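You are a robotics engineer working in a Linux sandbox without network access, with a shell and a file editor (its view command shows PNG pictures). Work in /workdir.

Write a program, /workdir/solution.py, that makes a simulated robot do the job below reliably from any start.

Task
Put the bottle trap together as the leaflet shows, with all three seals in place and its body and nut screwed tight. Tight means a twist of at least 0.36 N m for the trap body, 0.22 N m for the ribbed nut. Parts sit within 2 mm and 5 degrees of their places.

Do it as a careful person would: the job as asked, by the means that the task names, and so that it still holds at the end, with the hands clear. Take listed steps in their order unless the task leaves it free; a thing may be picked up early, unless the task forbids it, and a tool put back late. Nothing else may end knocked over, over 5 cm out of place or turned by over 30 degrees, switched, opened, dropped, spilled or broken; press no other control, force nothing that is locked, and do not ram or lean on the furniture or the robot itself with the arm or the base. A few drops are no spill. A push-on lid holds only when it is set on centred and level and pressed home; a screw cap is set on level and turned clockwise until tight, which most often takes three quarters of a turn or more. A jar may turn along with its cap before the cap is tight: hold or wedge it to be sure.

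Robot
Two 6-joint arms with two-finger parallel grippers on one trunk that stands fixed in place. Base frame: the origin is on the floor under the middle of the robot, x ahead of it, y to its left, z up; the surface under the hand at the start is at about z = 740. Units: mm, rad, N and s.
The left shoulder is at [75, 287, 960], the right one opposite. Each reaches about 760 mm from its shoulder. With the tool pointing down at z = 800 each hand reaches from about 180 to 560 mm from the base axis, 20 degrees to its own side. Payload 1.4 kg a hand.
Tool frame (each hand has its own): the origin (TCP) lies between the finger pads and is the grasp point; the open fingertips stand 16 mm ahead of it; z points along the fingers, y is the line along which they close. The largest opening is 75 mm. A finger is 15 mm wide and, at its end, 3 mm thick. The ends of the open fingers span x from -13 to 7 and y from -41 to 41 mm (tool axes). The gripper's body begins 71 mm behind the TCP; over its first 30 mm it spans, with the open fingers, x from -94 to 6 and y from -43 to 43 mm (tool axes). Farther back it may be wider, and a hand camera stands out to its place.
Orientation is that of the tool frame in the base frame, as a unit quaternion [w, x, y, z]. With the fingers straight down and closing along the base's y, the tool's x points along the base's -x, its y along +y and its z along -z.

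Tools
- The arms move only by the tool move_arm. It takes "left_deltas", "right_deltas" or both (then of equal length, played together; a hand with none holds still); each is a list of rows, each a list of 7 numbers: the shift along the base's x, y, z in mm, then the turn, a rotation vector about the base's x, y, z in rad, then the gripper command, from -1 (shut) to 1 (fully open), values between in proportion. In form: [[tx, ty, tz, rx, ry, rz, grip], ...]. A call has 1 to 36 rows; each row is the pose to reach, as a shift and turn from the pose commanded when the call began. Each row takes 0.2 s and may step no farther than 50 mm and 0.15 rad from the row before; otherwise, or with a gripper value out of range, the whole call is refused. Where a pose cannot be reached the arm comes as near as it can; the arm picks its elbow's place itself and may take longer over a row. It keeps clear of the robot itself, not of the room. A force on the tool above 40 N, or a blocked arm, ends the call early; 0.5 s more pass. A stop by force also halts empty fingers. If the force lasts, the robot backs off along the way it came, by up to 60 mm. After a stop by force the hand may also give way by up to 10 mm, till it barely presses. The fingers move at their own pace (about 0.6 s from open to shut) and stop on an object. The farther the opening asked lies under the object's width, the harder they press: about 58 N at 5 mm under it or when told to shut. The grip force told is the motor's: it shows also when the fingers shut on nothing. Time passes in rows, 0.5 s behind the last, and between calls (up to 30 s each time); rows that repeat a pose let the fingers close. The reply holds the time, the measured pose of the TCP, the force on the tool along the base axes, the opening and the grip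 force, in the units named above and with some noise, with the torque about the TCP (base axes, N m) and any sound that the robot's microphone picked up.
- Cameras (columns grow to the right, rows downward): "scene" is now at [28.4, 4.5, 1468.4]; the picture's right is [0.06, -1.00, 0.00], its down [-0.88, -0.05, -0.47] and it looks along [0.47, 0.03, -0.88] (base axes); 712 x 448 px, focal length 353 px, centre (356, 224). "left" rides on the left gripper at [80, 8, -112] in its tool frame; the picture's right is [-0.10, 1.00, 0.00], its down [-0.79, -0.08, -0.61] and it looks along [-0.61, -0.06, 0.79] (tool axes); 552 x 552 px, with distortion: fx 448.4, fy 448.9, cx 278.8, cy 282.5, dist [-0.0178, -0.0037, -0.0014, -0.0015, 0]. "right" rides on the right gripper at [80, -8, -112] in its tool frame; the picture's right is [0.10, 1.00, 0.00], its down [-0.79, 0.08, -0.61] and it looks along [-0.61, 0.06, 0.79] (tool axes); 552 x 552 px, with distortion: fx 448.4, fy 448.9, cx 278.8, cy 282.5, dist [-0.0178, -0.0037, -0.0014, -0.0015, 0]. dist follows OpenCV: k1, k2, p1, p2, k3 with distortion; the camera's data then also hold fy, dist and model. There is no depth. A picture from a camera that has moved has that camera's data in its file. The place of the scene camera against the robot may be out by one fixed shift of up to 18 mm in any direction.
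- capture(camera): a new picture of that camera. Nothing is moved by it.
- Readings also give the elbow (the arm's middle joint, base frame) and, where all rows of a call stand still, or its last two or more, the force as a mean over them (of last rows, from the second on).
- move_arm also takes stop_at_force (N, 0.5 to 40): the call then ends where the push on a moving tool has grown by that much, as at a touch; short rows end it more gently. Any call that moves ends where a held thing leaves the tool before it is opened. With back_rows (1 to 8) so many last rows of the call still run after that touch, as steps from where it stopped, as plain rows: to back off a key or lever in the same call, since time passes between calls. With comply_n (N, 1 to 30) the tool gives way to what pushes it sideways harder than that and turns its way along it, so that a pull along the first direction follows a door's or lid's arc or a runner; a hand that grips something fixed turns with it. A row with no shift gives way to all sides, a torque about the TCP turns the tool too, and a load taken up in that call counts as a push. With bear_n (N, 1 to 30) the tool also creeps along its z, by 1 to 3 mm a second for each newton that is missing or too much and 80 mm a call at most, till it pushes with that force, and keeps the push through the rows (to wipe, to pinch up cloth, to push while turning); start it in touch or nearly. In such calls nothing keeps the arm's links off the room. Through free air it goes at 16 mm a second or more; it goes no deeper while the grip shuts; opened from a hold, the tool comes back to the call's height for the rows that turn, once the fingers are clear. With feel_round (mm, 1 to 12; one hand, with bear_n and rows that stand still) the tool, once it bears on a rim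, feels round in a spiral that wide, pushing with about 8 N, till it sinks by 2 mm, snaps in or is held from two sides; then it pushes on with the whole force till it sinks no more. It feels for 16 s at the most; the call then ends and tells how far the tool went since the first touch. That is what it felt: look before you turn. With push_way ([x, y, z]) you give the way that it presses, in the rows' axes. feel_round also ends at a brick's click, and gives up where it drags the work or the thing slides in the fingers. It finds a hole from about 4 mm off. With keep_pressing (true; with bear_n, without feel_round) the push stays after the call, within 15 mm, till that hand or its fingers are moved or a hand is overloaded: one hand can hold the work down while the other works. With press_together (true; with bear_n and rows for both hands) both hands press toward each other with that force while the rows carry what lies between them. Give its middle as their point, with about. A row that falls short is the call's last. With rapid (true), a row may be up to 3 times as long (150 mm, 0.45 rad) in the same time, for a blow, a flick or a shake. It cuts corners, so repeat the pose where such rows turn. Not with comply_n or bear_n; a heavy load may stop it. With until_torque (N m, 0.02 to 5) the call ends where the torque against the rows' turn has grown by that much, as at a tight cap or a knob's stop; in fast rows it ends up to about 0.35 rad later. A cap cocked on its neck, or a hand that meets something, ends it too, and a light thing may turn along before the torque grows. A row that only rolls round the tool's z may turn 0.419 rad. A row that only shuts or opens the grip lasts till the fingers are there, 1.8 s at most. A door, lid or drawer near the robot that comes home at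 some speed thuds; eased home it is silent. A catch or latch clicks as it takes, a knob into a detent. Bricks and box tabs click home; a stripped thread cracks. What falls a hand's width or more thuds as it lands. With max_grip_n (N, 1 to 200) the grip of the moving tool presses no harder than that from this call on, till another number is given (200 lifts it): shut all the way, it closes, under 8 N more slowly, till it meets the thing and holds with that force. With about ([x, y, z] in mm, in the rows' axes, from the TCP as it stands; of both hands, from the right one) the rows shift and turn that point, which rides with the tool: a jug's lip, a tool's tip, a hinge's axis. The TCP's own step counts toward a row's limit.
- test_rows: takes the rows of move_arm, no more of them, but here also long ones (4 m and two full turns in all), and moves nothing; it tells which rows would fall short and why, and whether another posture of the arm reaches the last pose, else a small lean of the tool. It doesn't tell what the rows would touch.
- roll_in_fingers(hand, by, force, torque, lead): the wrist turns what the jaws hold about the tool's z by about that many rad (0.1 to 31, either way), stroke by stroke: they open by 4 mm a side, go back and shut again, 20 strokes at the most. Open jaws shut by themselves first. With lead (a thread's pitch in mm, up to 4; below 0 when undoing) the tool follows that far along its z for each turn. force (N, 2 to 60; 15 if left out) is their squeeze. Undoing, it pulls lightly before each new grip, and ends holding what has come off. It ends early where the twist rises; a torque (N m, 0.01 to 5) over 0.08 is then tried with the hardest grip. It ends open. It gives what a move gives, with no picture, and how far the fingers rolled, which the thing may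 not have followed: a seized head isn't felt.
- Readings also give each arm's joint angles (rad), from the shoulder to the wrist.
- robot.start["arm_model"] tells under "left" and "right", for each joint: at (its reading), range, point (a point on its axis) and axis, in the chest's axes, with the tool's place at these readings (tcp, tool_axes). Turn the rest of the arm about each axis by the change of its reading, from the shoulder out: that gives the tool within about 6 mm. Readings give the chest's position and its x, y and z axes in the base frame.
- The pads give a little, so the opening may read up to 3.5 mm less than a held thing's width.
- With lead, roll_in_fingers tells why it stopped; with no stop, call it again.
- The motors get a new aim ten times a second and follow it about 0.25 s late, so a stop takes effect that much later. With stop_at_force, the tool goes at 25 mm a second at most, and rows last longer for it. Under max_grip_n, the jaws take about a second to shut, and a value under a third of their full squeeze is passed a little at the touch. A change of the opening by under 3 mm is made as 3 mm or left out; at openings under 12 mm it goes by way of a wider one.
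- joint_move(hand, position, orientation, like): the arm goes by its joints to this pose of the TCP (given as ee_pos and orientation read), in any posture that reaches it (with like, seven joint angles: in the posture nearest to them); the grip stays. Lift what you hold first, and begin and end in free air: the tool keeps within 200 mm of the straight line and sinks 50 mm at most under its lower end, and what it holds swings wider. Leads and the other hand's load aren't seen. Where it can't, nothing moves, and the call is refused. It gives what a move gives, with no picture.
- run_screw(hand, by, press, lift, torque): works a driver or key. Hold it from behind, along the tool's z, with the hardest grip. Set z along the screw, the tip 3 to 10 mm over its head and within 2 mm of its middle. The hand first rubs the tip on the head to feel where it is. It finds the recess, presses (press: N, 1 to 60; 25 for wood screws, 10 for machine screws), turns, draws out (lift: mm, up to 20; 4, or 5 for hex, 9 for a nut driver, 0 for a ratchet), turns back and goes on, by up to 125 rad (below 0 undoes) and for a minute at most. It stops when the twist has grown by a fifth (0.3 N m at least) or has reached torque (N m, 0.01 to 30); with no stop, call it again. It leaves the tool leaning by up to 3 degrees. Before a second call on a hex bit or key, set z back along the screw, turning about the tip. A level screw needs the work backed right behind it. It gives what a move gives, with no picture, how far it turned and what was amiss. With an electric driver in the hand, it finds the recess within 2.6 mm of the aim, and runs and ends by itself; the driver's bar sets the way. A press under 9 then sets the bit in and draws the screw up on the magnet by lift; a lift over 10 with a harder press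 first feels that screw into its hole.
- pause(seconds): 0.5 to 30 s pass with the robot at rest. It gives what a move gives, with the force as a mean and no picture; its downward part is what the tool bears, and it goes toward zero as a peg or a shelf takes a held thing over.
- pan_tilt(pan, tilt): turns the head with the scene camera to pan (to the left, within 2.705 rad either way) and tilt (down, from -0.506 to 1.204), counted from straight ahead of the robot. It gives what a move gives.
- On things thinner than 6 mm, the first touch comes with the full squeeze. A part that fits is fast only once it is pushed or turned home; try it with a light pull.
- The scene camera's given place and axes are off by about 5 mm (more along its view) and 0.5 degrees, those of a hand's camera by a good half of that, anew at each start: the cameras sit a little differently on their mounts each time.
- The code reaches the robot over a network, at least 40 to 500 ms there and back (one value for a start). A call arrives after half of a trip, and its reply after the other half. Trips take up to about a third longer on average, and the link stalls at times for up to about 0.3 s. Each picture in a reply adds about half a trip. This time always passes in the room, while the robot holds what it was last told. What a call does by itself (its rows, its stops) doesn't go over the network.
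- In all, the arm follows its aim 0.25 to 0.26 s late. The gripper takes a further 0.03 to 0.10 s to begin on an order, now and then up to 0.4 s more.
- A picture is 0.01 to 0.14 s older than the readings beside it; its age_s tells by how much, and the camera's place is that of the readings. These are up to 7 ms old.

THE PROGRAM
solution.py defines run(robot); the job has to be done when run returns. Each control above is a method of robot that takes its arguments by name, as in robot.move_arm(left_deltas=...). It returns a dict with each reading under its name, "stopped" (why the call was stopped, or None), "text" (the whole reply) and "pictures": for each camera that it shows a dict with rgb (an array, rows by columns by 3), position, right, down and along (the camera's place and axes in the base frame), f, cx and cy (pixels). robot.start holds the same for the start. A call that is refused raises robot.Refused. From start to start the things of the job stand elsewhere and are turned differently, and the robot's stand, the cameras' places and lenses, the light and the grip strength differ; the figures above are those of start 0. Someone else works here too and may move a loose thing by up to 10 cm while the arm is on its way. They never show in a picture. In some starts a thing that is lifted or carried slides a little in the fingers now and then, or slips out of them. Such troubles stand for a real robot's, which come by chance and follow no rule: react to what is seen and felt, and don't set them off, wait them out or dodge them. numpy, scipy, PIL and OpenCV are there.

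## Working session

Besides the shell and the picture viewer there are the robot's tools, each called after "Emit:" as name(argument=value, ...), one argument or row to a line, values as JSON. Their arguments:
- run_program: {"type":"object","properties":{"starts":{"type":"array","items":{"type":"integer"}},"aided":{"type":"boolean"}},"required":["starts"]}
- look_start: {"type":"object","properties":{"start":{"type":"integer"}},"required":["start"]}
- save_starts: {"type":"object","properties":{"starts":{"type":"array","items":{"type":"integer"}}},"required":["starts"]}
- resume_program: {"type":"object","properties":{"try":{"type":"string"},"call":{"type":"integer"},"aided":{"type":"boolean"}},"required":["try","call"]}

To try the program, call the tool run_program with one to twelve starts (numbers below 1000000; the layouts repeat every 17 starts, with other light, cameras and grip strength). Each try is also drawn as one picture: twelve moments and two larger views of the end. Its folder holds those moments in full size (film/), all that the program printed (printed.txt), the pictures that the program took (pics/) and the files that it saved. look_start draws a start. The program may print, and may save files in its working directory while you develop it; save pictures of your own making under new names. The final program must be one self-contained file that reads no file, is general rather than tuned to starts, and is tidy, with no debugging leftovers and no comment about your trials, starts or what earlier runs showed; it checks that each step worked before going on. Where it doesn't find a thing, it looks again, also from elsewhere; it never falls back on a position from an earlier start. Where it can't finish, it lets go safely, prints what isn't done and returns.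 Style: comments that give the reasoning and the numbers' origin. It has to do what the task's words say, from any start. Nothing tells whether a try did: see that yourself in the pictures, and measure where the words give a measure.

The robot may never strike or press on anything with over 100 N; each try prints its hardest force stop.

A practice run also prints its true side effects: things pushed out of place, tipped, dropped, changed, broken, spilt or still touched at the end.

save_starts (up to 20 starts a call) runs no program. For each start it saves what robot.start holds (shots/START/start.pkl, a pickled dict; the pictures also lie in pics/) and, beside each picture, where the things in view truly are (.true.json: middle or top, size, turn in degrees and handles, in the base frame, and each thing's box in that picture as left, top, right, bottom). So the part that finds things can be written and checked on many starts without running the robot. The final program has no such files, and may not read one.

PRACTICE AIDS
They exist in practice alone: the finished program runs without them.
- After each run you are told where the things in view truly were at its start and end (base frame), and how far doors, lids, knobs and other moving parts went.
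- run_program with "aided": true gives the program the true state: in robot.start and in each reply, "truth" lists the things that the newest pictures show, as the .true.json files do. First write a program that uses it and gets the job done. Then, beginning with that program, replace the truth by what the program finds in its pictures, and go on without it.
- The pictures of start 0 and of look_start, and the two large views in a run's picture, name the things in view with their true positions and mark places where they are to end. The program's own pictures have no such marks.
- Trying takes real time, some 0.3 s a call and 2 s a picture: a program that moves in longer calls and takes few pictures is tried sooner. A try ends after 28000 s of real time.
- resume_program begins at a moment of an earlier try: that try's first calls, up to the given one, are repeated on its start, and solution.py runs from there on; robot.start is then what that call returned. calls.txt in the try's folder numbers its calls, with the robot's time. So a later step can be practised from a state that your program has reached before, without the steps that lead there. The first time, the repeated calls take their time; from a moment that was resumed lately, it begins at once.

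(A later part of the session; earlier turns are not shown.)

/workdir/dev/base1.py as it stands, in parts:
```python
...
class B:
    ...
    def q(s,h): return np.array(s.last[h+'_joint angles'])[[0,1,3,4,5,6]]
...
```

```bash
cd /workdir; cat > src/a_head.py <<'EOF'
"""Assemble the bottle trap."""
import cv2
import numpy as np
from scipy.spatial.transform import Rotation

# Units: mm, rad, N. A pose is a 4 x 4 matrix; a "nudge" is a shift and a rotation vector in its own axes.
X, Y, Z = np.eye(3)
DEG = np.pi / 180
TABLE = 740.0             # given by the task
BOARD_TOP = TABLE + 10.0  # the parts board is 10 mm thick


def turn(vector):
    return cv2.Rodrigues(np.asarray(vector, float))[0]


def turn_of(matrix):
    return Rotation.from_matrix(matrix[:3, :3], assume_valid=True).as_rotvec()


def pose(shift=(0, 0, 0), rotation=np.eye(3)):
    result = np.eye(4)
    result[:3, :3], result[:3, 3] = rotation, shift
    return result


def inv(T):
    return pose(-T[:3, :3].T @ T[:3, 3], T[:3, :3].T)


def nudge(d):
    return pose(d[:3], turn(d[3:]))


def gap(A, B):
    """The nudge that takes pose A to pose B."""
    D = inv(A) @ B
    return np.r_[D[:3, 3], turn_of(D)]


def moved(T, points):
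    return points @ T[:3, :3].T + T[:3, 3]


def unit(v):
    return v / np.maximum(np.linalg.norm(v, axis=-1, keepdims=True), 1e-9)


def angle_between(a, b):
    return float(np.arccos(np.clip(unit(a) @ unit(b), -1, 1)))


def swing(a, b):
    """The smallest rotation that takes direction a to direction b."""
    axis = np.cross(a, b)
    if np.linalg.norm(axis) < 1e-9 and a @ b < 0:
        axis = np.cross(a, [0.6, 0.48, 0.64])
    return turn(unit(axis) * angle_between(a, b))


EOF
cat > src/b_shapes.py <<'EOF'
# ---------------------------------------------------------------------------------------------------------------
# Shapes. Each lists its edges as rows of (point, tangent, outward direction); an edge that is only a crease has
# no outward direction.

class Lathe:
    """A solid of revolution about z, from its closed (radius, height) outline, counter-clockwise."""

    def __init__(self, outline, frame=np.eye(4), smooth=False):
        self.frame, self.smooth = frame, smooth
        self.start = np.array(outline, float)
        self.run = np.roll(self.start, -1, axis=0) - self.start
        self.normal = unit(self.run[:, ::-1] * [1, -1])

    def edges(self, eye, step):
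        eye = moved(inv(self.frame), eye)
        away, bearing = np.hypot(eye[0], eye[1]), np.arctan2(eye[1], eye[0])
        rows = [np.zeros((0, 9))]
        for k, ((r, z), normal, run) in enumerate(zip(self.start, self.normal, self.run)):
            before = self.normal[k - 1]
            if r > 0:
                a = bearing + np.linspace(0, 2 * np.pi, int(2 * np.pi * r / step) + 4, endpoint=False)
                c, s = np.cos(a), np.sin(a)
                seen = [n[0] * (away * np.cos(a - bearing) - r) + n[1] * (eye[2] - z) > 0 for n in (before, normal)]
                rim = seen[0] != seen[1]
                crease = seen[0] & seen[1] & (before @ normal < 0.8) & (not self.smooth)
                out = unit(before + normal)
                rows.append(np.c_[r * c, r * s, z + 0 * a, -s, c, 0 * a,
                                  np.c_[out[0] * c, out[0] * s, out[1] + 0 * a] * rim[:, None]][rim | crease])
            # The two lines where the cone of this segment turns away from the eye.
            limb = (normal[0] * r + normal[1] * (z - eye[2])) / (normal[0] * away + 1e-9)
            count = int(np.hypot(*run) / step + 0.5)
            if abs(limb) < 1 and normal[0] > 0.1 and count:
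                along = [r, z] + (np.arange(count)[:, None] + 0.5) / count * run
                for a in bearing + np.array([1, -1]) * np.arccos(limb):
                    spin = np.array([[np.cos(a), np.sin(a), 0], [0, 0, 1]])
                    rows.append(np.c_[along @ spin, np.tile(np.r_[unit(run) @ spin, normal @ spin], (count, 1))])
        rows = np.vstack(rows).reshape(-1, 3, 3) @ self.frame[:3, :3].T
        rows[:, 0] += self.frame[:3, 3]
        return rows

    def cuts(self, starts, ends):
        """Which of the segments from starts to ends pass through the surface."""
        P = moved(inv(self.frame), starts)
        D = moved(inv(self.frame), ends) - P
        (r0, z0), (dr, dz) = self.start.T, self.run.T
        # On a cone dz * radius = u + v t, which squared is a quadratic in t.
        u, v = dz * r0 + dr * (P[:, 2:] - z0), dr * D[:, 2:]
        flat = [np.sum(a[:, :2] * b[:, :2], axis=1, keepdims=True) for a, b in ((D, D), (P, D), (P, P))]
        a, b, c = dz ** 2 * flat[0] - v * v, dz ** 2 * flat[1] - u * v, dz ** 2 * flat[2] - u * u
        root = np.sqrt(np.maximum(b * b - a * c, 0))
        hit = np.zeros(len(P), bool)
        for sign in (1, -1):
            t = (-b + sign * root) / np.where(np.abs(a) > 1e-9, a, 1e-9)
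            r = np.sqrt(np.maximum((flat[0] * t + 2 * flat[1]) * t + flat[2], 0)) - r0
            z = P[:, 2:] + t * D[:, 2:] - z0
            share = (r * dr + z * dz) / (dr * dr + dz * dz)
            on_cone = np.abs(r * self.normal[:, 0] + z * self.normal[:, 1]) < 0.01
            hit |= (on_cone & (t > 0) & (t < 1) & (share >= 0) & (share <= 1)).any(axis=1)
        return hit


def line_edges(corners, outward, step):
    """Edge rows along a polyline."""
    rows = []
    for a, b in zip(corners[:-1], corners[1:]):
        a, b = np.array(a, float), np.array(b, float)
        count = max(1, int(np.linalg.norm(b - a) / step))
        rows += [[a + (b - a) * (k + 0.5) / count, unit(b - a), outward] for k in range(count)]
    return np.array(rows, float)


class Part:
    """A rigid thing made of lathes. Its origin lies on its axis at half height; z points up when it is fitted."""

    def __init__(self, paint, *lathes):
        self.paint, self.lathes = paint, lathes
        self.radius, self.half = lathes[0].start.max(axis=0)
        self.reach = max(np.linalg.norm(lathe.start, axis=1).max() for lathe in lathes)

    def cuts(self, starts, ends):
        return np.any([lathe.cuts(starts, ends) for lathe in self.lathes], axis=0)

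    def edges(self, eye, step):
        """The edges that the eye sees, and the paint to look for at each."""
        rows = np.vstack([lathe.edges(eye, step) for lathe in self.lathes])
        sight = unit(eye - rows[:, 0])
        clear = rows[:, 0] + 0.3 * rows[:, 2] + 0.5 * sight
        seen = ~self.cuts(clear, eye[None])
        if self.paint != "plain":  # colour changes only where something else lies behind the edge
            seen &= rows[:, 2].any(axis=1) & ~self.cuts(clear, clear - 150 * sight)
        return rows[seen], np.full(seen.sum(), self.paint)


class Board:
    """The parts board with its rails and pegs; origin in the middle of its top, x along its length."""
    HALF = np.array([280.0, 135.0])
    CORNER = 15.0
    # Rails: middle x, middle y, half length; each is 4 mm wide and 9 mm high.
    RAILS = [(-131.0, -50.0, 32.0), (-99.0, -50.0, 32.0), (95.0, -50.0, 23.0), (115.0, -50.0, 23.0),
             (185.0, -50.0, 23.0), (205.0, -50.0, 23.0)]
    PEGS = [(-120.0, 70.0), (195.0, 70.0)]
    PEG = [(0, 0), (12, 0), (12, 14), (0, 14)]

    def __init__(self):
        self.pegs = [Lathe(self.PEG, pose([x, y, 0])) for x, y in self.PEGS]

    def edges(self, eye, step):
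        sides = []
        for out, along in ((X, Y), (-X, Y), (Y, X), (-Y, X)):
            middle = out * np.r_[self.HALF, 0]
            end = along * (np.r_[self.HALF, 0] - self.CORNER)
            if (eye - middle) @ out > 0:  # this side faces the eye, so the wood ends at its foot
                middle = middle - (BOARD_TOP - TABLE) * Z
            sides.append(line_edges([middle - end, middle + end], out, 4.0))
        fittings = [peg.edges(eye, 2.5) for peg in self.pegs]
        fittings = [rows[rows[:, 2].any(axis=1) & (rows[:, 0, 2] > 5)] for rows in fittings]
        for x, y, half in self.RAILS:
            for side in (1, -1):
                fittings.append(line_edges([(x + 2 * side, y - half, 9), (x + 2 * side, y + half, 9)], side * X, 4.0))
                fittings.append(line_edges([(x - 1, y + half * side, 9), (x + 1, y + half * side, 9)], side * Y, 1.0))
        sides, fittings = np.vstack(sides), np.vstack(fittings)
        return np.vstack([sides, fittings]), np.array(["wood"] * len(sides) + ["light"] * len(fittings))


class Fingers:
    """The outline of both fingers as the hand's own camera sees it, in tool axes."""
    # (x, distance outward from the pad, z), triangulated from pictures at several openings.
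    PAD_SIDE = [(5.5, 0.1, 15), (-6, 0.1, 15), (-16.5, 0.2, 3.5), (-27.5, 0.8, -8), (-37.5, 1.4, -20)]
    BACK_SIDE = [(6, 2.7, 15), (6, 4.1, 8), (6, 5.4, 0), (6, 7.4, -11), (6, 12, -24), (6, 17.2, -38)]

    def __init__(self, opening):
        self.opening = opening

    def place(self, points, side):
        return (np.array(points, float) + Y * self.opening / 2) * [1, side, 1]

    def edges(self, eye, step):
        rows = []
        for side in (1, -1):
            rows.append(line_edges(self.place(self.PAD_SIDE, side), -side * Y, 1.5))
            rows.append(line_edges(self.place(self.BACK_SIDE, side), side * Y, 1.5))
            rows.append(line_edges(self.place([(6, 0.8, 15.5), (6, 2.0, 15.5)], side), Z, 0.3))
        rows = np.vstack(rows)
        return rows, np.full(len(rows), "black")

    def shadow(self):
        """Polygons that cover the fingers and the carriage behind them."""
        outline = self.PAD_SIDE + [(-60, 2, -40), (-60, 30, -65), (6, 30, -65), (6, 26, -55)] + self.BACK_SIDE[::-1]
        carriage = [(-4, -90, -61), (-4, 90, -61), (-4, 90, -90), (-4, -90, -90)]
        return [self.place(outline, 1), self.place(outline, -1), np.array(carriage, float)]


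def ring_outline(radius, half_width, half_height):
    a = np.linspace(0, 2 * np.pi, 16, endpoint=False)
    return np.c_[radius + half_width * np.cos(a), half_height * np.sin(a)]


# Outlines measured in close-up pictures of the parts.
PARTS = {
    "cup": Part("plain", Lathe([(0, -27), (25, -27), (27, -24), (27, 10), (30, 10), (30, 14), (26, 14), (26, 27),
                                (23.5, 27), (23.5, -24), (0, -24)])),
    "seal": Part("black", Lathe(ring_outline(28.25, 1.75, 1.75), smooth=True)),
    "body": Part("plain",
                 Lathe([(26.5, -41), (29.6, -41), (29.6, -31), (28, -27), (28, 21), (23, 26), (23, 41), (20, 41),
                        (20, 22), (25, 20), (25, -27), (26.5, -27)]),
                 Lathe([(17.5, 22), (17.5, 41), (21.5, 41), (21.5, 56), (16, 56), (16, 22)],
                       pose([0, 0, -1], turn(Y * np.pi / 2)))),
    "tube": Part("plain", Lathe([(14, -48.5), (16, -48.5), (16, 35), (19, 35), (19, 48.5), (16.5, 48.5), (16.5, 37),
                                 (14, 37)])),
    "cone": Part("red", Lathe([(17, -4), (19.5, -4), (22, 1), (22, 4), (17, 4)])),
    "nut": Part("plain", Lathe([(23.5, -9.5), (26.5, -9.5), (26.5, 9.5), (17.5, 9.5), (17.5, 6.5), (23.5, 6.5)])),
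    "pipe": Part("plain", Lathe([(14, -41.5), (16, -41.5), (16, 30.5), (24, 30.5), (24, 41.5), (21.5, 41.5),
                                 (21.5, 35.5), (14, 35.5)])),
    "washer": Part("blue", Lathe(ring_outline(17.25, 3.25, 2.0), smooth=True)),
}
BOARD = Board()


EOF
cat > src/c_vision.py <<'EOF'
# ---------------------------------------------------------------------------------------------------------------
# Fitting a shape's edges to a picture.

class Picture:
    """A picture without lens distortion, with the layers in which each paint stands out."""
    BINS = 8  # edge directions per half turn

    def __init__(self, data):
        self.f, self.centre = data["f"], np.array([data["cx"], data["cy"]]) - 0.5
        rgb = data["rgb"].astype(np.float32)
        if "dist" in data:
            given = np.array([[self.f, 0, self.centre[0]], [0, data["fy"], self.centre[1]], [0, 0, 1]])
            ideal = np.array([[self.f, 0, self.centre[0]], [0, self.f, self.centre[1]], [0, 0, 1]])
            maps = cv2.initUndistortRectifyMap(given, np.array(data["dist"]), None, ideal, rgb.shape[1::-1],
                                               cv2.CV_32FC1)
            rgb = cv2.remap(rgb, *maps, cv2.INTER_CUBIC, borderMode=cv2.BORDER_REPLICATE)
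        self.rgb = np.maximum(cv2.GaussianBlur(rgb, (0, 0), 0.7), 0)
        self.size = np.array(rgb.shape[1::-1])
        self.free = np.zeros(rgb.shape[:2], np.uint8)
        self.free[6:-6, 6:-6] = 1
        self.slopes, self.maps = {}, {}

    def project(self, points):
        return self.f * points[..., :2] / np.maximum(points[..., 2:], 1.0) + self.centre

    def cover(self, polygons, margin):
        """Leave out what these polygons (camera axes) hide, and a margin in pixels round them."""
        for polygon in polygons:
            corners = np.clip(self.project(polygon), -5000, 5000).round().astype(np.int32)
            cv2.fillPoly(self.free, [corners], 0)
            cv2.polylines(self.free, [corners], True, 0, 2 * margin)

    def shows(self, pixels):
        u, v = np.moveaxis(np.clip(pixels.round(), 0, self.size - 1).astype(int), -1, 0)
        return self.free[v, u] > 0

    def slope(self, paint):
        """The gradient that points into a thing of this paint, relative to the brightness there, and the size
        at which it counts half: three times the picture's grain, and no less than a step of about 4 %."""
        if paint not in self.slopes:
            r, g, b = np.moveaxis(self.rgb, -1, 0)
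            grey = (r + 2 * g + b) / 4
            level = cv2.GaussianBlur(grey, (0, 0), 2.0) + 25
            layers = {"plain": [grey, r - b], "black": [-r], "light": [g], "red": [r - 1.5 * g], "blue": [b - r],
                      "wood": [np.log((r + 8) / (b + 8)) * 100]}[paint]
            slopes = [np.dstack([cv2.Sobel(layer, cv2.CV_32F, 1 - k, k) / 8 for k in (0, 1)]) for layer in layers]
            slope = slopes[0]
            if len(slopes) > 1:  # add a change of colour to one of brightness, whichever way they point
                slope = slope + slopes[1] * np.sign(np.sum(slope * slopes[1], axis=2, keepdims=True)) * 0.7
            slope = slope / (100 if paint == "wood" else level[..., None])
            least = {"plain": 0.012, "black": 0.04, "light": 0.025, "red": 0.04, "blue": 0.04, "wood": 0.05}[paint]
            self.slopes[paint] = slope, max(least, 3 * float(np.median(np.abs(slope[::5, ::5]))))
        return self.slopes[paint]

    def edge_map(self, paint):
        """Per direction, how clearly an edge runs within about 2 pixels, less what is usual round there."""
        if paint not in self.maps:
            slope, half = self.slope(paint)
            size = np.hypot(slope[..., 0], slope[..., 1])
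            clear = size ** 2 / (size ** 2 + (1.5 * half) ** 2)
            layers = []
            for a in np.arange(self.BINS if paint == "plain" else 2 * self.BINS) * np.pi / self.BINS:
                facing = (slope @ np.float32([np.cos(a), np.sin(a)])) / (size + 1e-6)
                facing = np.abs(facing) if paint == "plain" else facing
                layer = clear * np.clip((facing - 0.88) / 0.09, 0, 1)
                layer = cv2.GaussianBlur(cv2.dilate(cv2.blur(layer, (2, 2)), np.ones((3, 3))), (0, 0), 1.2)
                layers.append((layer - 0.6 * cv2.blur(layer, (21, 21))) * self.free)
            self.maps[paint] = np.array(layers * (2 if paint == "plain" else 1))
        return self.maps[paint]

    def support(self, pixels, inward, paints):
        """The edge map's value for each edge point; pixels may have further axes in front."""
        u, v = np.moveaxis(np.clip(pixels.round(), 0, self.size - 1).astype(int), -1, 0)
        bins = np.round(np.arctan2(inward[..., 1], inward[..., 0]) * self.BINS / np.pi).astype(int) % (2 * self.BINS)
        result = np.zeros(u.shape, np.float32)
        for paint in set(paints):
            mine = paints == paint
            result[..., mine] = self.edge_map(paint)[bins[..., mine], v[..., mine], u[..., mine]]
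        return result

    def peaks(self, pixels, inward, paints, reach):
        """Offsets along each normal at which an edge of the same direction crosses it, and how clear they are."""
        offsets = np.arange(-reach - 1, reach + 2, 1.0)
        along = inward[:, ::-1] * [1, -1]
        clear = np.zeros((len(pixels), len(offsets)))
        for paint in set(paints):
            mine = paints == paint
            slope, half = self.slope(paint)
            across = sideways = 0
            for shift in (-1.5, 0, 1.5):
                at = ((pixels + shift * along)[mine, None] + offsets[:, None] * inward[mine, None]).astype(np.float32)
                found = cv2.remap(slope, at[..., 0], at[..., 1], cv2.INTER_LINEAR)
                normal = np.sum(found * inward[mine, None], axis=2)
                across = across + (np.abs(normal) if paint == "plain" else normal) / 3
                sideways = sideways + np.abs(np.sum(found * along[mine, None], axis=2)) / 3
            clear[mine] = np.where(across > 1.5 * sideways, across, 0) / half
        before, here, after = clear[:, :-2], clear[:, 1:-1], clear[:, 2:]
        fine = 0.5 * (before - after) / np.minimum(before - 2 * here + after, -1e-6)
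        weight = np.where((here > before) & (here >= after), here ** 2 / (here ** 2 + 1), 0)
        best = np.argsort(-weight, axis=1)[:, :4]
        return (np.take_along_axis(offsets[1:-1] + np.clip(fine, -0.5, 0.5), best, axis=1),
                np.take_along_axis(weight, best, axis=1))


class Outline:
    """A shape's visible edges in a picture at pose T (camera axes), and how they move when T is nudged."""

    def __init__(self, picture, shape, T, blockers=(), cropped=True):
        eye = inv(T)[:3, 3]
        rows, paints = shape.edges(eye, max(1.0, 4 * np.linalg.norm(eye) / picture.f))
        self.whole = len(rows)
        points = moved(T, rows[:, 0])
        keep = points[:, 2] > 30
        if cropped:
            keep &= picture.shows(picture.project(points))
        for other, place in blockers:
            nearest = np.linalg.norm(np.cross(unit(points), place[:3, 3]), axis=1)
            test = keep & (nearest < other.reach)
            if test.any():
                keep[test] = ~other.cuts(moved(inv(place), points[test] - 0.7 * unit(points[test])), inv(place)[None, :3, 3])
        self.rows, self.paints, points = rows[keep], paints[keep], points[keep]
        self.pixels = picture.project(points)
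        lens = np.zeros((len(points), 2, 3))
        lens[:, 0, 0] = lens[:, 1, 1] = 1
        lens[:, :, 2] = -points[:, :2] / points[:, 2:]
        lens = (lens * picture.f / points[:, 2:, None]) @ T[:3, :3]
        self.flow = np.concatenate([lens, np.cross(self.rows[:, :1], lens)], axis=2)
        tangent, outward = (np.einsum("nij,nj->ni", lens, self.rows[:, k]) for k in (1, 2))
        self.inward = unit(tangent[:, ::-1] * [1, -1])
        self.inward[np.sum(self.inward * outward, axis=1) > 0] *= -1
        self.rate = np.einsum("ni,nij->nj", self.inward, self.flow)


class Fit:
    """A shape's pose in camera axes, fitted to the picture from a start, under a Gaussian prior."""
    PIXEL_NOISE = 0.8  # of one edge point; twice what is seen, because neighbours err alike

    def __init__(self, picture, shape, start, prior, spread, blockers=(), rounds=(6, 4, 3)):
        self.pose, self.quality, self.count, self.share = start, 0.0, 0, 0.0
        self.info, self.pull, self.surprise = np.zeros((6, 6)), np.zeros(6), 0.0
        prior_info = np.linalg.inv(spread)
        for reach in rounds:
            outline = Outline(picture, shape, self.pose, blockers)
            self.count, self.share = len(outline.pixels), len(outline.pixels) / max(outline.whole, 1)
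            if self.count < 12:
                self.quality = 0.0
                return
            offsets, clear = picture.peaks(outline.pixels, outline.inward, outline.paints, reach)
            home, d = gap(self.pose, prior), np.zeros(6)
            # Soft assignment of edges, with a tolerance that shrinks; 0.15 stands for "no edge here".
            for tolerance in np.geomspace(reach / 2, 0.8, 8):
                belief = clear * np.exp(-0.5 * ((offsets - (outline.rate @ d)[:, None]) / tolerance) ** 2)
                total = belief.sum(axis=1)
                target, weight = np.sum(belief * offsets, axis=1) / (total + 1e-9), total / (total + 0.15)
                weighted = outline.rate.T * weight / max(self.PIXEL_NOISE, tolerance) ** 2
                self.info = weighted @ outline.rate
                d = np.linalg.solve(self.info + prior_info, weighted @ target + prior_info @ home)
            self.pull = weighted @ (target - outline.rate @ d)
            self.pose = self.pose @ nudge(d)
            self.quality = float(belief.max(axis=1).mean())
            self.outline, self.miss, self.weight = outline, target - outline.rate @ d, weight
        home = gap(self.pose, prior)
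        self.surprise = float(home @ prior_info @ home)


def match(picture, shape, prior, spread, blockers=()):
    """The best Fit within a prior. Where that leaves the edges several pixels of play, poses drawn from it are
    first tried against the edge maps, and the best ones bred, so that the fit starts at the right edges."""
    outline = Outline(picture, shape, prior, blockers)
    starts = [prior]
    if len(outline.pixels) >= 12:
        few = slice(None, None, len(outline.pixels) // 150 + 1)
        flow, root = outline.flow[few], np.linalg.cholesky(spread)
        play = np.sqrt(np.mean(np.sum((flow @ root) ** 2, axis=(1, 2))))
        if play > 1.5:
            random = np.random.default_rng(0)
            draws = 1.3 * random.standard_normal((int(np.clip(12 * play ** 2, 400, 8000)), 6))
            for scatter in (6, 3, 1.5, 0):
                pixels = outline.pixels[few] + np.moveaxis(flow @ root @ draws.T, 2, 0)
                score = picture.support(pixels, outline.inward[few], outline.paints[few]).mean(axis=1)
                draws = draws[np.argsort(0.004 * np.sum(draws ** 2, axis=1) - score)[:40]]
                if scatter:
                    children = np.repeat(draws, 20, axis=0)
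                    draws = np.vstack([draws, children + min(0.7, scatter / play) * random.standard_normal(children.shape)])
            chosen = [np.zeros(6)]
            for draw in draws:
                apart = [np.sqrt(np.mean((outline.rate @ root @ (draw - other)) ** 2)) for other in chosen]
                if min(apart) > 2 and len(chosen) < 4:
                    chosen.append(draw)
            starts = [prior @ nudge(root @ draw) for draw in chosen]
    fits = [Fit(picture, shape, start, prior, spread, blockers) for start in starts]
    most = max(fit.count for fit in fits) + 1
    return max(fits, key=lambda fit: fit.quality * np.sqrt(fit.count / most) - 0.003 * fit.surprise)


EOF
python3 -c "import scipy,cv2,numpy; print(scipy.__version__,cv2.__version__,numpy.__version__)"
cat > dev/off.py <<'EOF'
import sys,pickle,glob,time
exec(''.join(open(f'/workdir/src/{n}.py').read() for n in ('a_head','b_shapes','c_vision')))
np.set_printoptions(precision=2,suppress=True,linewidth=170)
NAMES={'trap cup':'cup','cup seal':'seal','trap body':'body','dip tube':'tube','cone washer':'cone','ribbed nut':'nut','inlet pipe':'pipe','flat washer':'washer','trap parts board':'board'}
def q2R(q): return Rotation.from_quat([q[1],q[2],q[3],q[0]]).as_matrix()
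def camT(p): return pose(p['position'],Rotation.from_matrix(np.c_[p['right'],p['down'],p['along']]).as_matrix())
def mount(h):
    s=1 if h=='left' else -1
    return pose([80,8*s,-112],Rotation.from_matrix(np.array([[-.1*s,1,0],[-.79,-.08*s,-.61],[-.61,-.06*s,.79]]).T).as_matrix())
def load(f):
    d=pickle.load(open(f,'rb')); c=list(d['pictures'])[0]; p=d['pictures'][c]
    P=Picture(p); P.cam=c; P.T=camT(p); P.state=d['state']; P.raw=p['rgb']; P.file=f
    P.truth={NAMES[t['name']]:t for t in d.get('truth',[]) if t['name'] in NAMES}
    if c!='scene':
        P.cover([moved(inv(mount(c)),g) for g in Fingers(P.state[c+'_grip_width']).shadow()],10)
        P.q=np.array(P.state[c+'_joint angles'])[[0,1,3,4,5,6]]
    return P
def truepose(n,t):
    if n=='board': return pose(t['centre'][:2]+[750],turn(Z*t['yaw']*DEG))
    if n=='body':
        R=turn(Z*t['yaw']*DEG)@turn(X*t['tilt']*DEG); return pose(t['centre']-13.5*R[:,0],R)
    return pose(t['centre'],turn(Z*t['yaw']*DEG)@turn(X*t['tilt']*DEG))
def adj(T):
    A=np.zeros((6,6)); R=T[:3,:3]; A[:3,:3]=A[3:,3:]=R; A[:3,3:]=np.cross(T[:3,3],R.T).T; return A
def draw(im,o,k=1,w=None,off=(0,0),col=(0,255,0)):
    for i,(u,v) in enumerate(o.pixels):
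        c=col if w is None or w[i]>.4 else (255,0,255)
        cv2.circle(im,(int(round((u-off[0]+.5)*k-.5)),int(round((v-off[1]+.5)*k-.5))),0 if k<2 else 1,c,-1)
def sheet(ims,n,name):
    ims=list(ims)
    while len(ims)%n: ims.append(ims[0]*0)
    cv2.imwrite('/workdir/pics/'+name,np.vstack([np.hstack(ims[i:i+n]) for i in range(0,len(ims),n)])[:,:,::-1].astype(np.uint8))
EOF
cat > dev/t1.py <<'EOF'
exec(open('/workdir/dev/off.py').read())
fs=sorted(glob.glob('runs/004_start1/cap_*.pkl'))
ims=[]
for f in [fs[i] for i in (1,2,7,28,29,30)]:
    P=load(f); t0=time.time()
    T=inv(P.T)@truepose('board',P.truth['board']); A=adj(inv(T))
    C=A@np.diag(np.r_[[8]*3,[3*DEG]*3]**2)@A.T
    F=match(P,BOARD,T,C)
    print(F.quality,F.count,F.surprise,time.time()-t0)
    im=(P.rgb*(0.6+0.4*P.free[...,None])).astype(np.uint8); draw(im,Outline(P,BOARD,F.pose)); ims.append(im)
sheet(ims,3,'a.png')
EOF
python3 dev/t1.py
```

```text
1.16.1 4.12.0 2.3.5Traceback (most recent call last):
  File "/workdir/dev/t1.py", line 8, in <module>
    F=match(P,BOARD,T,C)
  File "<string>", line 429, in match
  File "<string>", line 387, in __init__
  File "<string>", line 38, in gap
  File "<string>", line 18, in turn_of
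  File "scipy/spatial/transform/_rotation.pyx", line 1014, in scipy.spatial.transform._rotation.Rotation.from_matrix
TypeError: from_matrix() got an unexpected keyword argument 'assume_valid'
```

View /workdir/pics/a.png

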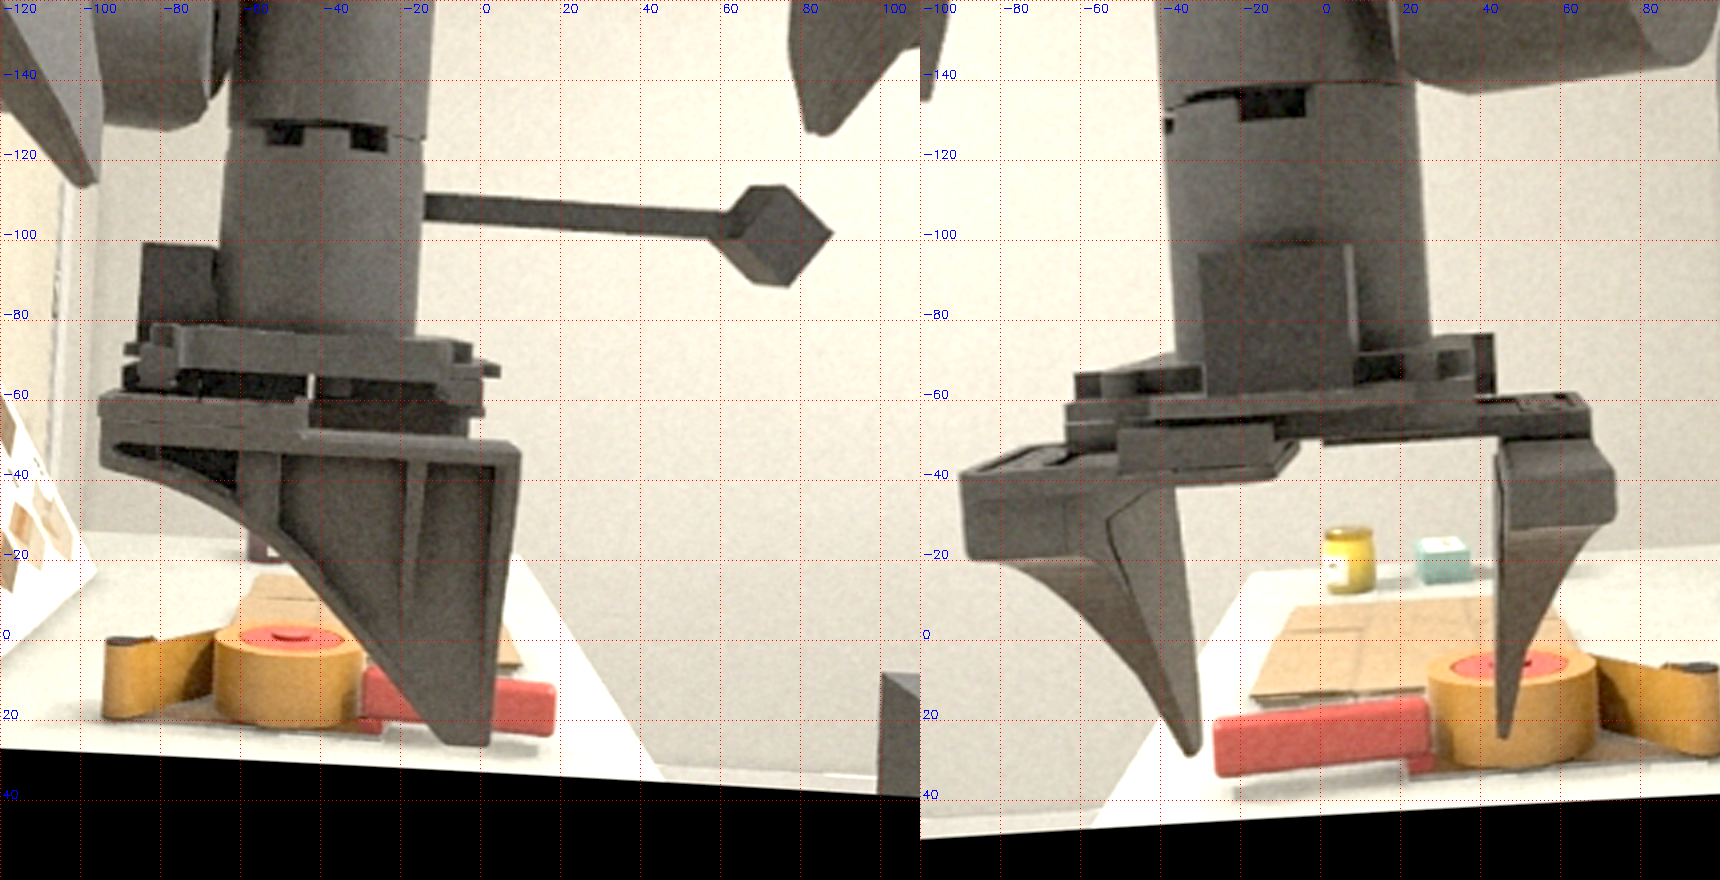

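```bash
cd /workdir; sed -i 's/return Rotation.from_matrix(matrix\[:3, :3\], assume_valid=True).as_rotvec()/return cv2.Rodrigues(np.ascontiguousarray(matrix[:3, :3]))[0].ravel()/' src/a_head.py
python3 - <<'EOF'
s=open('/workdir/src/b_shapes.py').read()
s=s.replace('''def ring_outline(''','''class Group:
    """Shapes at fixed poses to each other, fitted as one."""

    def __init__(self, members):
        self.members = members
        self.solids = [(shape, T) for shape, T in members if isinstance(shape, Part)]
        self.reach = max(shape.reach + np.linalg.norm(T[:3, 3]) for shape, T in self.solids)

    def cuts(self, starts, ends, but=None):
        return np.any([shape.cuts(moved(inv(T), starts), moved(inv(T), ends))
                       for shape, T in self.solids if shape is not but] + [np.zeros(len(starts), bool)], axis=0)

    def edges(self, eye, step):
        found = []
        for shape, T in self.members:
            rows, paints = shape.edges(moved(inv(T), eye), step)
            rows = rows @ T[:3, :3].T
            rows[:, 0] += T[:3, 3]
            seen = ~self.cuts(rows[:, 0] + 0.7 * unit(eye - rows[:, 0]), eye[None], but=shape)
            found.append((rows[seen], paints[seen]))
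        return tuple(np.concatenate(column) for column in zip(*found))


def ring_outline(''')
open('/workdir/src/b_shapes.py','w').write(s)
EOF
cat > dev/t1.py <<'EOF'
exec(open('/workdir/dev/off.py').read())
fs=sorted(glob.glob('runs/004_start1/cap_*.pkl'))
ims=[]
KIT=Group([(BOARD,np.eye(4)),(PARTS['seal'],pose([-115,-50,10.75])),(PARTS['cone'],pose([105,-50,13])),(PARTS['washer'],pose([195,-50,11]))])
for f in [fs[i] for i in (1,2,7,28,29,30)]:
    P=load(f); t0=time.time()
    T=inv(P.T)@truepose('board',P.truth['board']); A=adj(inv(T))
    C=A@np.diag(np.r_[[8]*3,[3*DEG]*3]**2)@A.T
    F=match(P,KIT,T,C)
    print(F.quality,F.count,F.surprise,time.time()-t0)
    im=(P.rgb*(0.6+0.4*P.free[...,None])).astype(np.uint8); draw(im,Outline(P,KIT,F.pose)); ims.append(im)
sheet(ims,3,'a.png')
EOF
python3 dev/t1.py
```

```text
0.6095796330203148 567 1.6509480420201121 0.7748479843139648
0.6343158951121468 462 1.258311185425125 0.6147975921630859
0.6133282854418993 407 1.3463431500157237 0.5891215801239014
0.5439201953845121 309 8.419510168161159 0.3808472156524658
0.6022297372460642 322 7.38566255103152 0.4472463130950928
0.6808486866737467 470 5.908695844642414 0.5465829372406006
```

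View /workdir/pics/a.png

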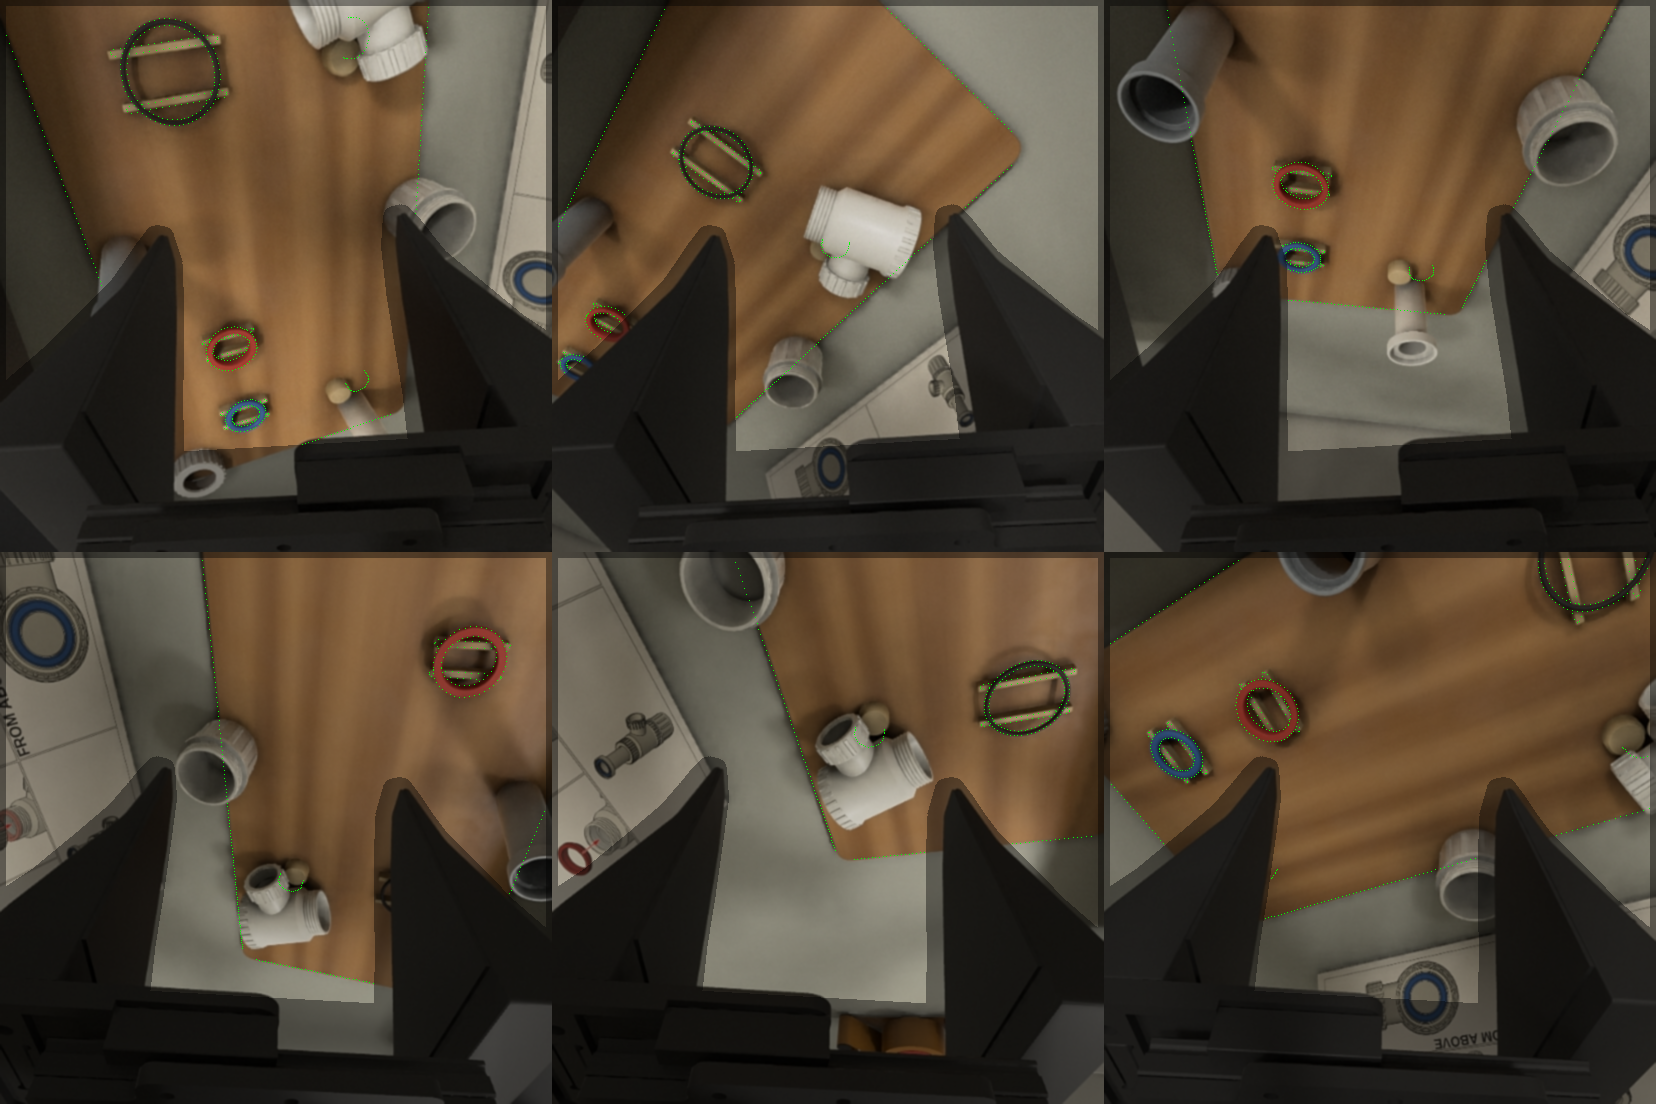

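```bash
cd /workdir; cat > dev/t2.py <<'EOF'
exec(open('/workdir/dev/off.py').read())
KIT=Group([(BOARD,np.eye(4)),(PARTS['seal'],pose([-115,-50,10.75])),(PARTS['cone'],pose([105,-50,13])),(PARTS['washer'],pose([195,-50,11]))])
res={}
for run in ('004_start1','006_start12'):
  for f in sorted(glob.glob(f'runs/{run}/cap_*.pkl')):
    if 'other' in f or 'scene' in f: continue
    P=load(f)
    W=truepose('board',P.truth['board']) if 'board' in P.truth else W
    T=inv(P.T)@W; A=adj(inv(T))
    C=A@np.diag(np.r_[[8]*3,[3*DEG]*3]**2)@A.T
    F=match(P,KIT,T,C)
    res[f]=(F.pose,F.quality,F.count,W)
    print(f[-28:],'%.2f'%F.quality,F.count,'%.1f'%F.surprise,end=' | ')
pickle.dump(res,open('dev/kitfits.pkl','wb'))
def ortho(x0,y0,z,R=45):
    U,V=np.meshgrid(np.arange(-R,R,.25)+x0,np.arange(-R,R,.25)+y0); acc=[]
    for f,(T,q,n,W) in res.items():
        if q<.6 or n<300 or 'start12' not in f: continue
        P=load(f); uv=P.project(moved(T,np.dstack([U,V,U*0+z]))).astype(np.float32)
        im=cv2.remap(P.rgb,uv[...,0],uv[...,1],cv2.INTER_LINEAR); im[~P.shows(uv)]=np.nan; acc.append(im)
    im=np.nan_to_num(np.nanmedian(acc,0))*1.4
    im[::40,::4]=(0,255,0); im[::4,::40]=(0,255,0)
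    return np.clip(im,0,255)
sheet([ortho(-115,-50,9,40),ortho(105,-50,9,40),ortho(195,-50,9,40),ortho(-120,50,14,40),ortho(190,50,14,40)],5,'a.png')
EOF
python3 dev/t2.py 2>&1 | tail -3
```

```text
/004_start1/cap_002_left.pkl 0.61 567 1.7 | /004_start1/cap_003_left.pkl 0.63 462 1.3 | /004_start1/cap_004_left.pkl 0.44 201 3.2 | /004_start1/cap_005_left.pkl 0.36 144 1.2 | /004_start1/cap_006_left.pkl 0.54 147 1.2 | /004_start1/cap_007_left.pkl 0.53 117 0.9 | /004_start1/cap_008_left.pkl 0.61 407 1.3 | /004_start1/cap_009_left.pkl 0.59 326 2.6 | /004_start1/cap_010_left.pkl 0.58 280 1.1 | /004_start1/cap_011_left.pkl 0.48 129 0.9 | /004_start1/cap_012_left.pkl 0.61 223 1.3 | /004_start1/cap_013_left.pkl 0.61 149 0.7 | /004_start1/cap_014_left.pkl 0.50 460 1.2 | /004_start1/cap_015_left.pkl 0.56 285 1.4 | /004_start1/cap_016_left.pkl 0.52 319 1.4 | /004_start1/cap_017_left.pkl 0.47 132 0.9 | /004_start1/cap_018_left.pkl 0.56 240 0.8 | /004_start1/cap_019_left.pkl 0.56 319 1.8 | /004_start1/cap_020_left.pkl 0.55 332 1.0 | /004_start1/cap_021_left.pkl 0.53 612 1.4 | /004_start1/cap_022_left.pkl 0.54 592 1.1 | /004_start1/cap_023_left.pkl 0.52 520 1.4 | /004_start1/cap_024_left.pkl 0.52 240 1.7 | /004_start1/cap_025_left.pkl 0.62 165 1.4 | /004_start1/cap_026_left.pkl 0.58 251 0.7 | /004_start1/cap_027_left.pkl 0.58 269 2.5 | 004_start1/cap_028_right.pkl 0.55 338 6.2 | 004_start1/cap_029_right.pkl 0.54 309 8.4 | 004_start1/cap_030_right.pkl 0.60 322 7.4 | 004_start1/cap_031_right.pkl 0.68 470 5.9 | 004_start1/cap_032_right.pkl 0.63 296 4.8 | 004_start1/cap_033_right.pkl 0.63 384 4.7 | 004_start1/cap_034_right.pkl 0.55 257 5.5 | 004_start1/cap_035_right.pkl 0.55 600 4.2 | 004_start1/cap_036_right.pkl 0.61 491 4.2 | 004_start1/cap_037_right.pkl 0.54 417 4.4 | 004_start1/cap_038_right.pkl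 0.64 107 5.4 | 004_start1/cap_039_right.pkl 0.57 382 5.5 | 004_start1/cap_040_right.pkl 0.62 300 3.9 | 004_start1/cap_041_right.pkl 0.53 434 3.3 | 004_start1/cap_042_right.pkl 0.62 395 4.0 | 004_start1/cap_043_right.pkl 0.59 374 5.0 | 004_start1/cap_044_right.pkl 0.67 178 4.8 | 004_start1/cap_045_right.pkl 0.67 238 7.6 | 004_start1/cap_046_right.pkl 0.60 576 4.0 | 004_start1/cap_047_right.pkl 0.57 383 3.9 | 004_start1/cap_048_right.pkl 0.55 492 4.8 | 004_start1/cap_049_right.pkl 0.64 201 8.2 | 004_start1/cap_050_right.pkl 0.52 423 4.7 | 004_start1/cap_051_right.pkl 0.66 374 10.3 | 004_start1/cap_052_right.pkl 0.63 200 3.8 | 004_start1/cap_053_right.pkl 0.62 370 4.5 | 12/cap_001_left_trapbody.pkl 0.62 113 1.7 | 12/cap_002_left_trapbody.pkl 0.75 80 1.4 | 12/cap_003_left_trapbody.pkl 0.71 303 2.0 | 12/cap_004_left_trapbody.pkl 0.66 92 1.3 | t12/cap_005_left_cupseal.pkl 0.58 367 2.9 | t12/cap_006_left_cupseal.pkl 0.52 567 2.1 | t12/cap_007_left_cupseal.pkl 0.61 332 1.6 | t12/cap_008_left_cupseal.pkl 0.54 368 1.5 | t12/cap_009_left_trapcup.pkl 0.68 111 10.3 | t12/cap_010_left_trapcup.pkl 0.58 341 1.5 | t12/cap_011_left_trapcup.pkl 0.57 374 1.4 | t12/cap_012_left_trapcup.pkl 0.48 124 1.4 | t12/cap_013_left_diptube.pkl 0.71 71 22.5 | t12/cap_014_left_diptube.pkl 0.64 84 11.3 | t12/cap_015_left_diptube.pkl 0.50 267 1.3 | t12/cap_016_left_diptube.pkl 0.62 97 11.0 | cap_017_right_conewasher.pkl 0.64 411 2.6 | cap_018_right_conewasher.pkl 0.69 326 2.8 | cap_019_right_conewasher.pkl 0.61 359 3.0 | cap_020_right_conewasher.pkl 0.68 365 1.5 | cap_021_right_flatwasher.pkl 0.67 289 1.9 | cap_022_right_flatwasher.pkl 0.66 362 1.9 | cap_023_right_flatwasher.pkl 0.71 297 1.7 | cap_024_right_flatwasher.pkl 0.57 585 3.4 | /cap_025_right_ribbednut.pkl 0.61 343 2.4 | /cap_026_right_ribbednut.pkl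 0.70 381 1.9 | /cap_027_right_ribbednut.pkl 0.69 318 1.8 | /cap_028_right_ribbednut.pkl 0.68 253 2.6 | /cap_029_right_inletpipe.pkl 0.57 410 2.8 | /cap_030_right_inletpipe.pkl 0.74 175 2.8 | /cap_031_right_inletpipe.pkl 0.44 550 3.1 | /cap_032_right_inletpipe.pkl 0.70 199 1.6 | 
```

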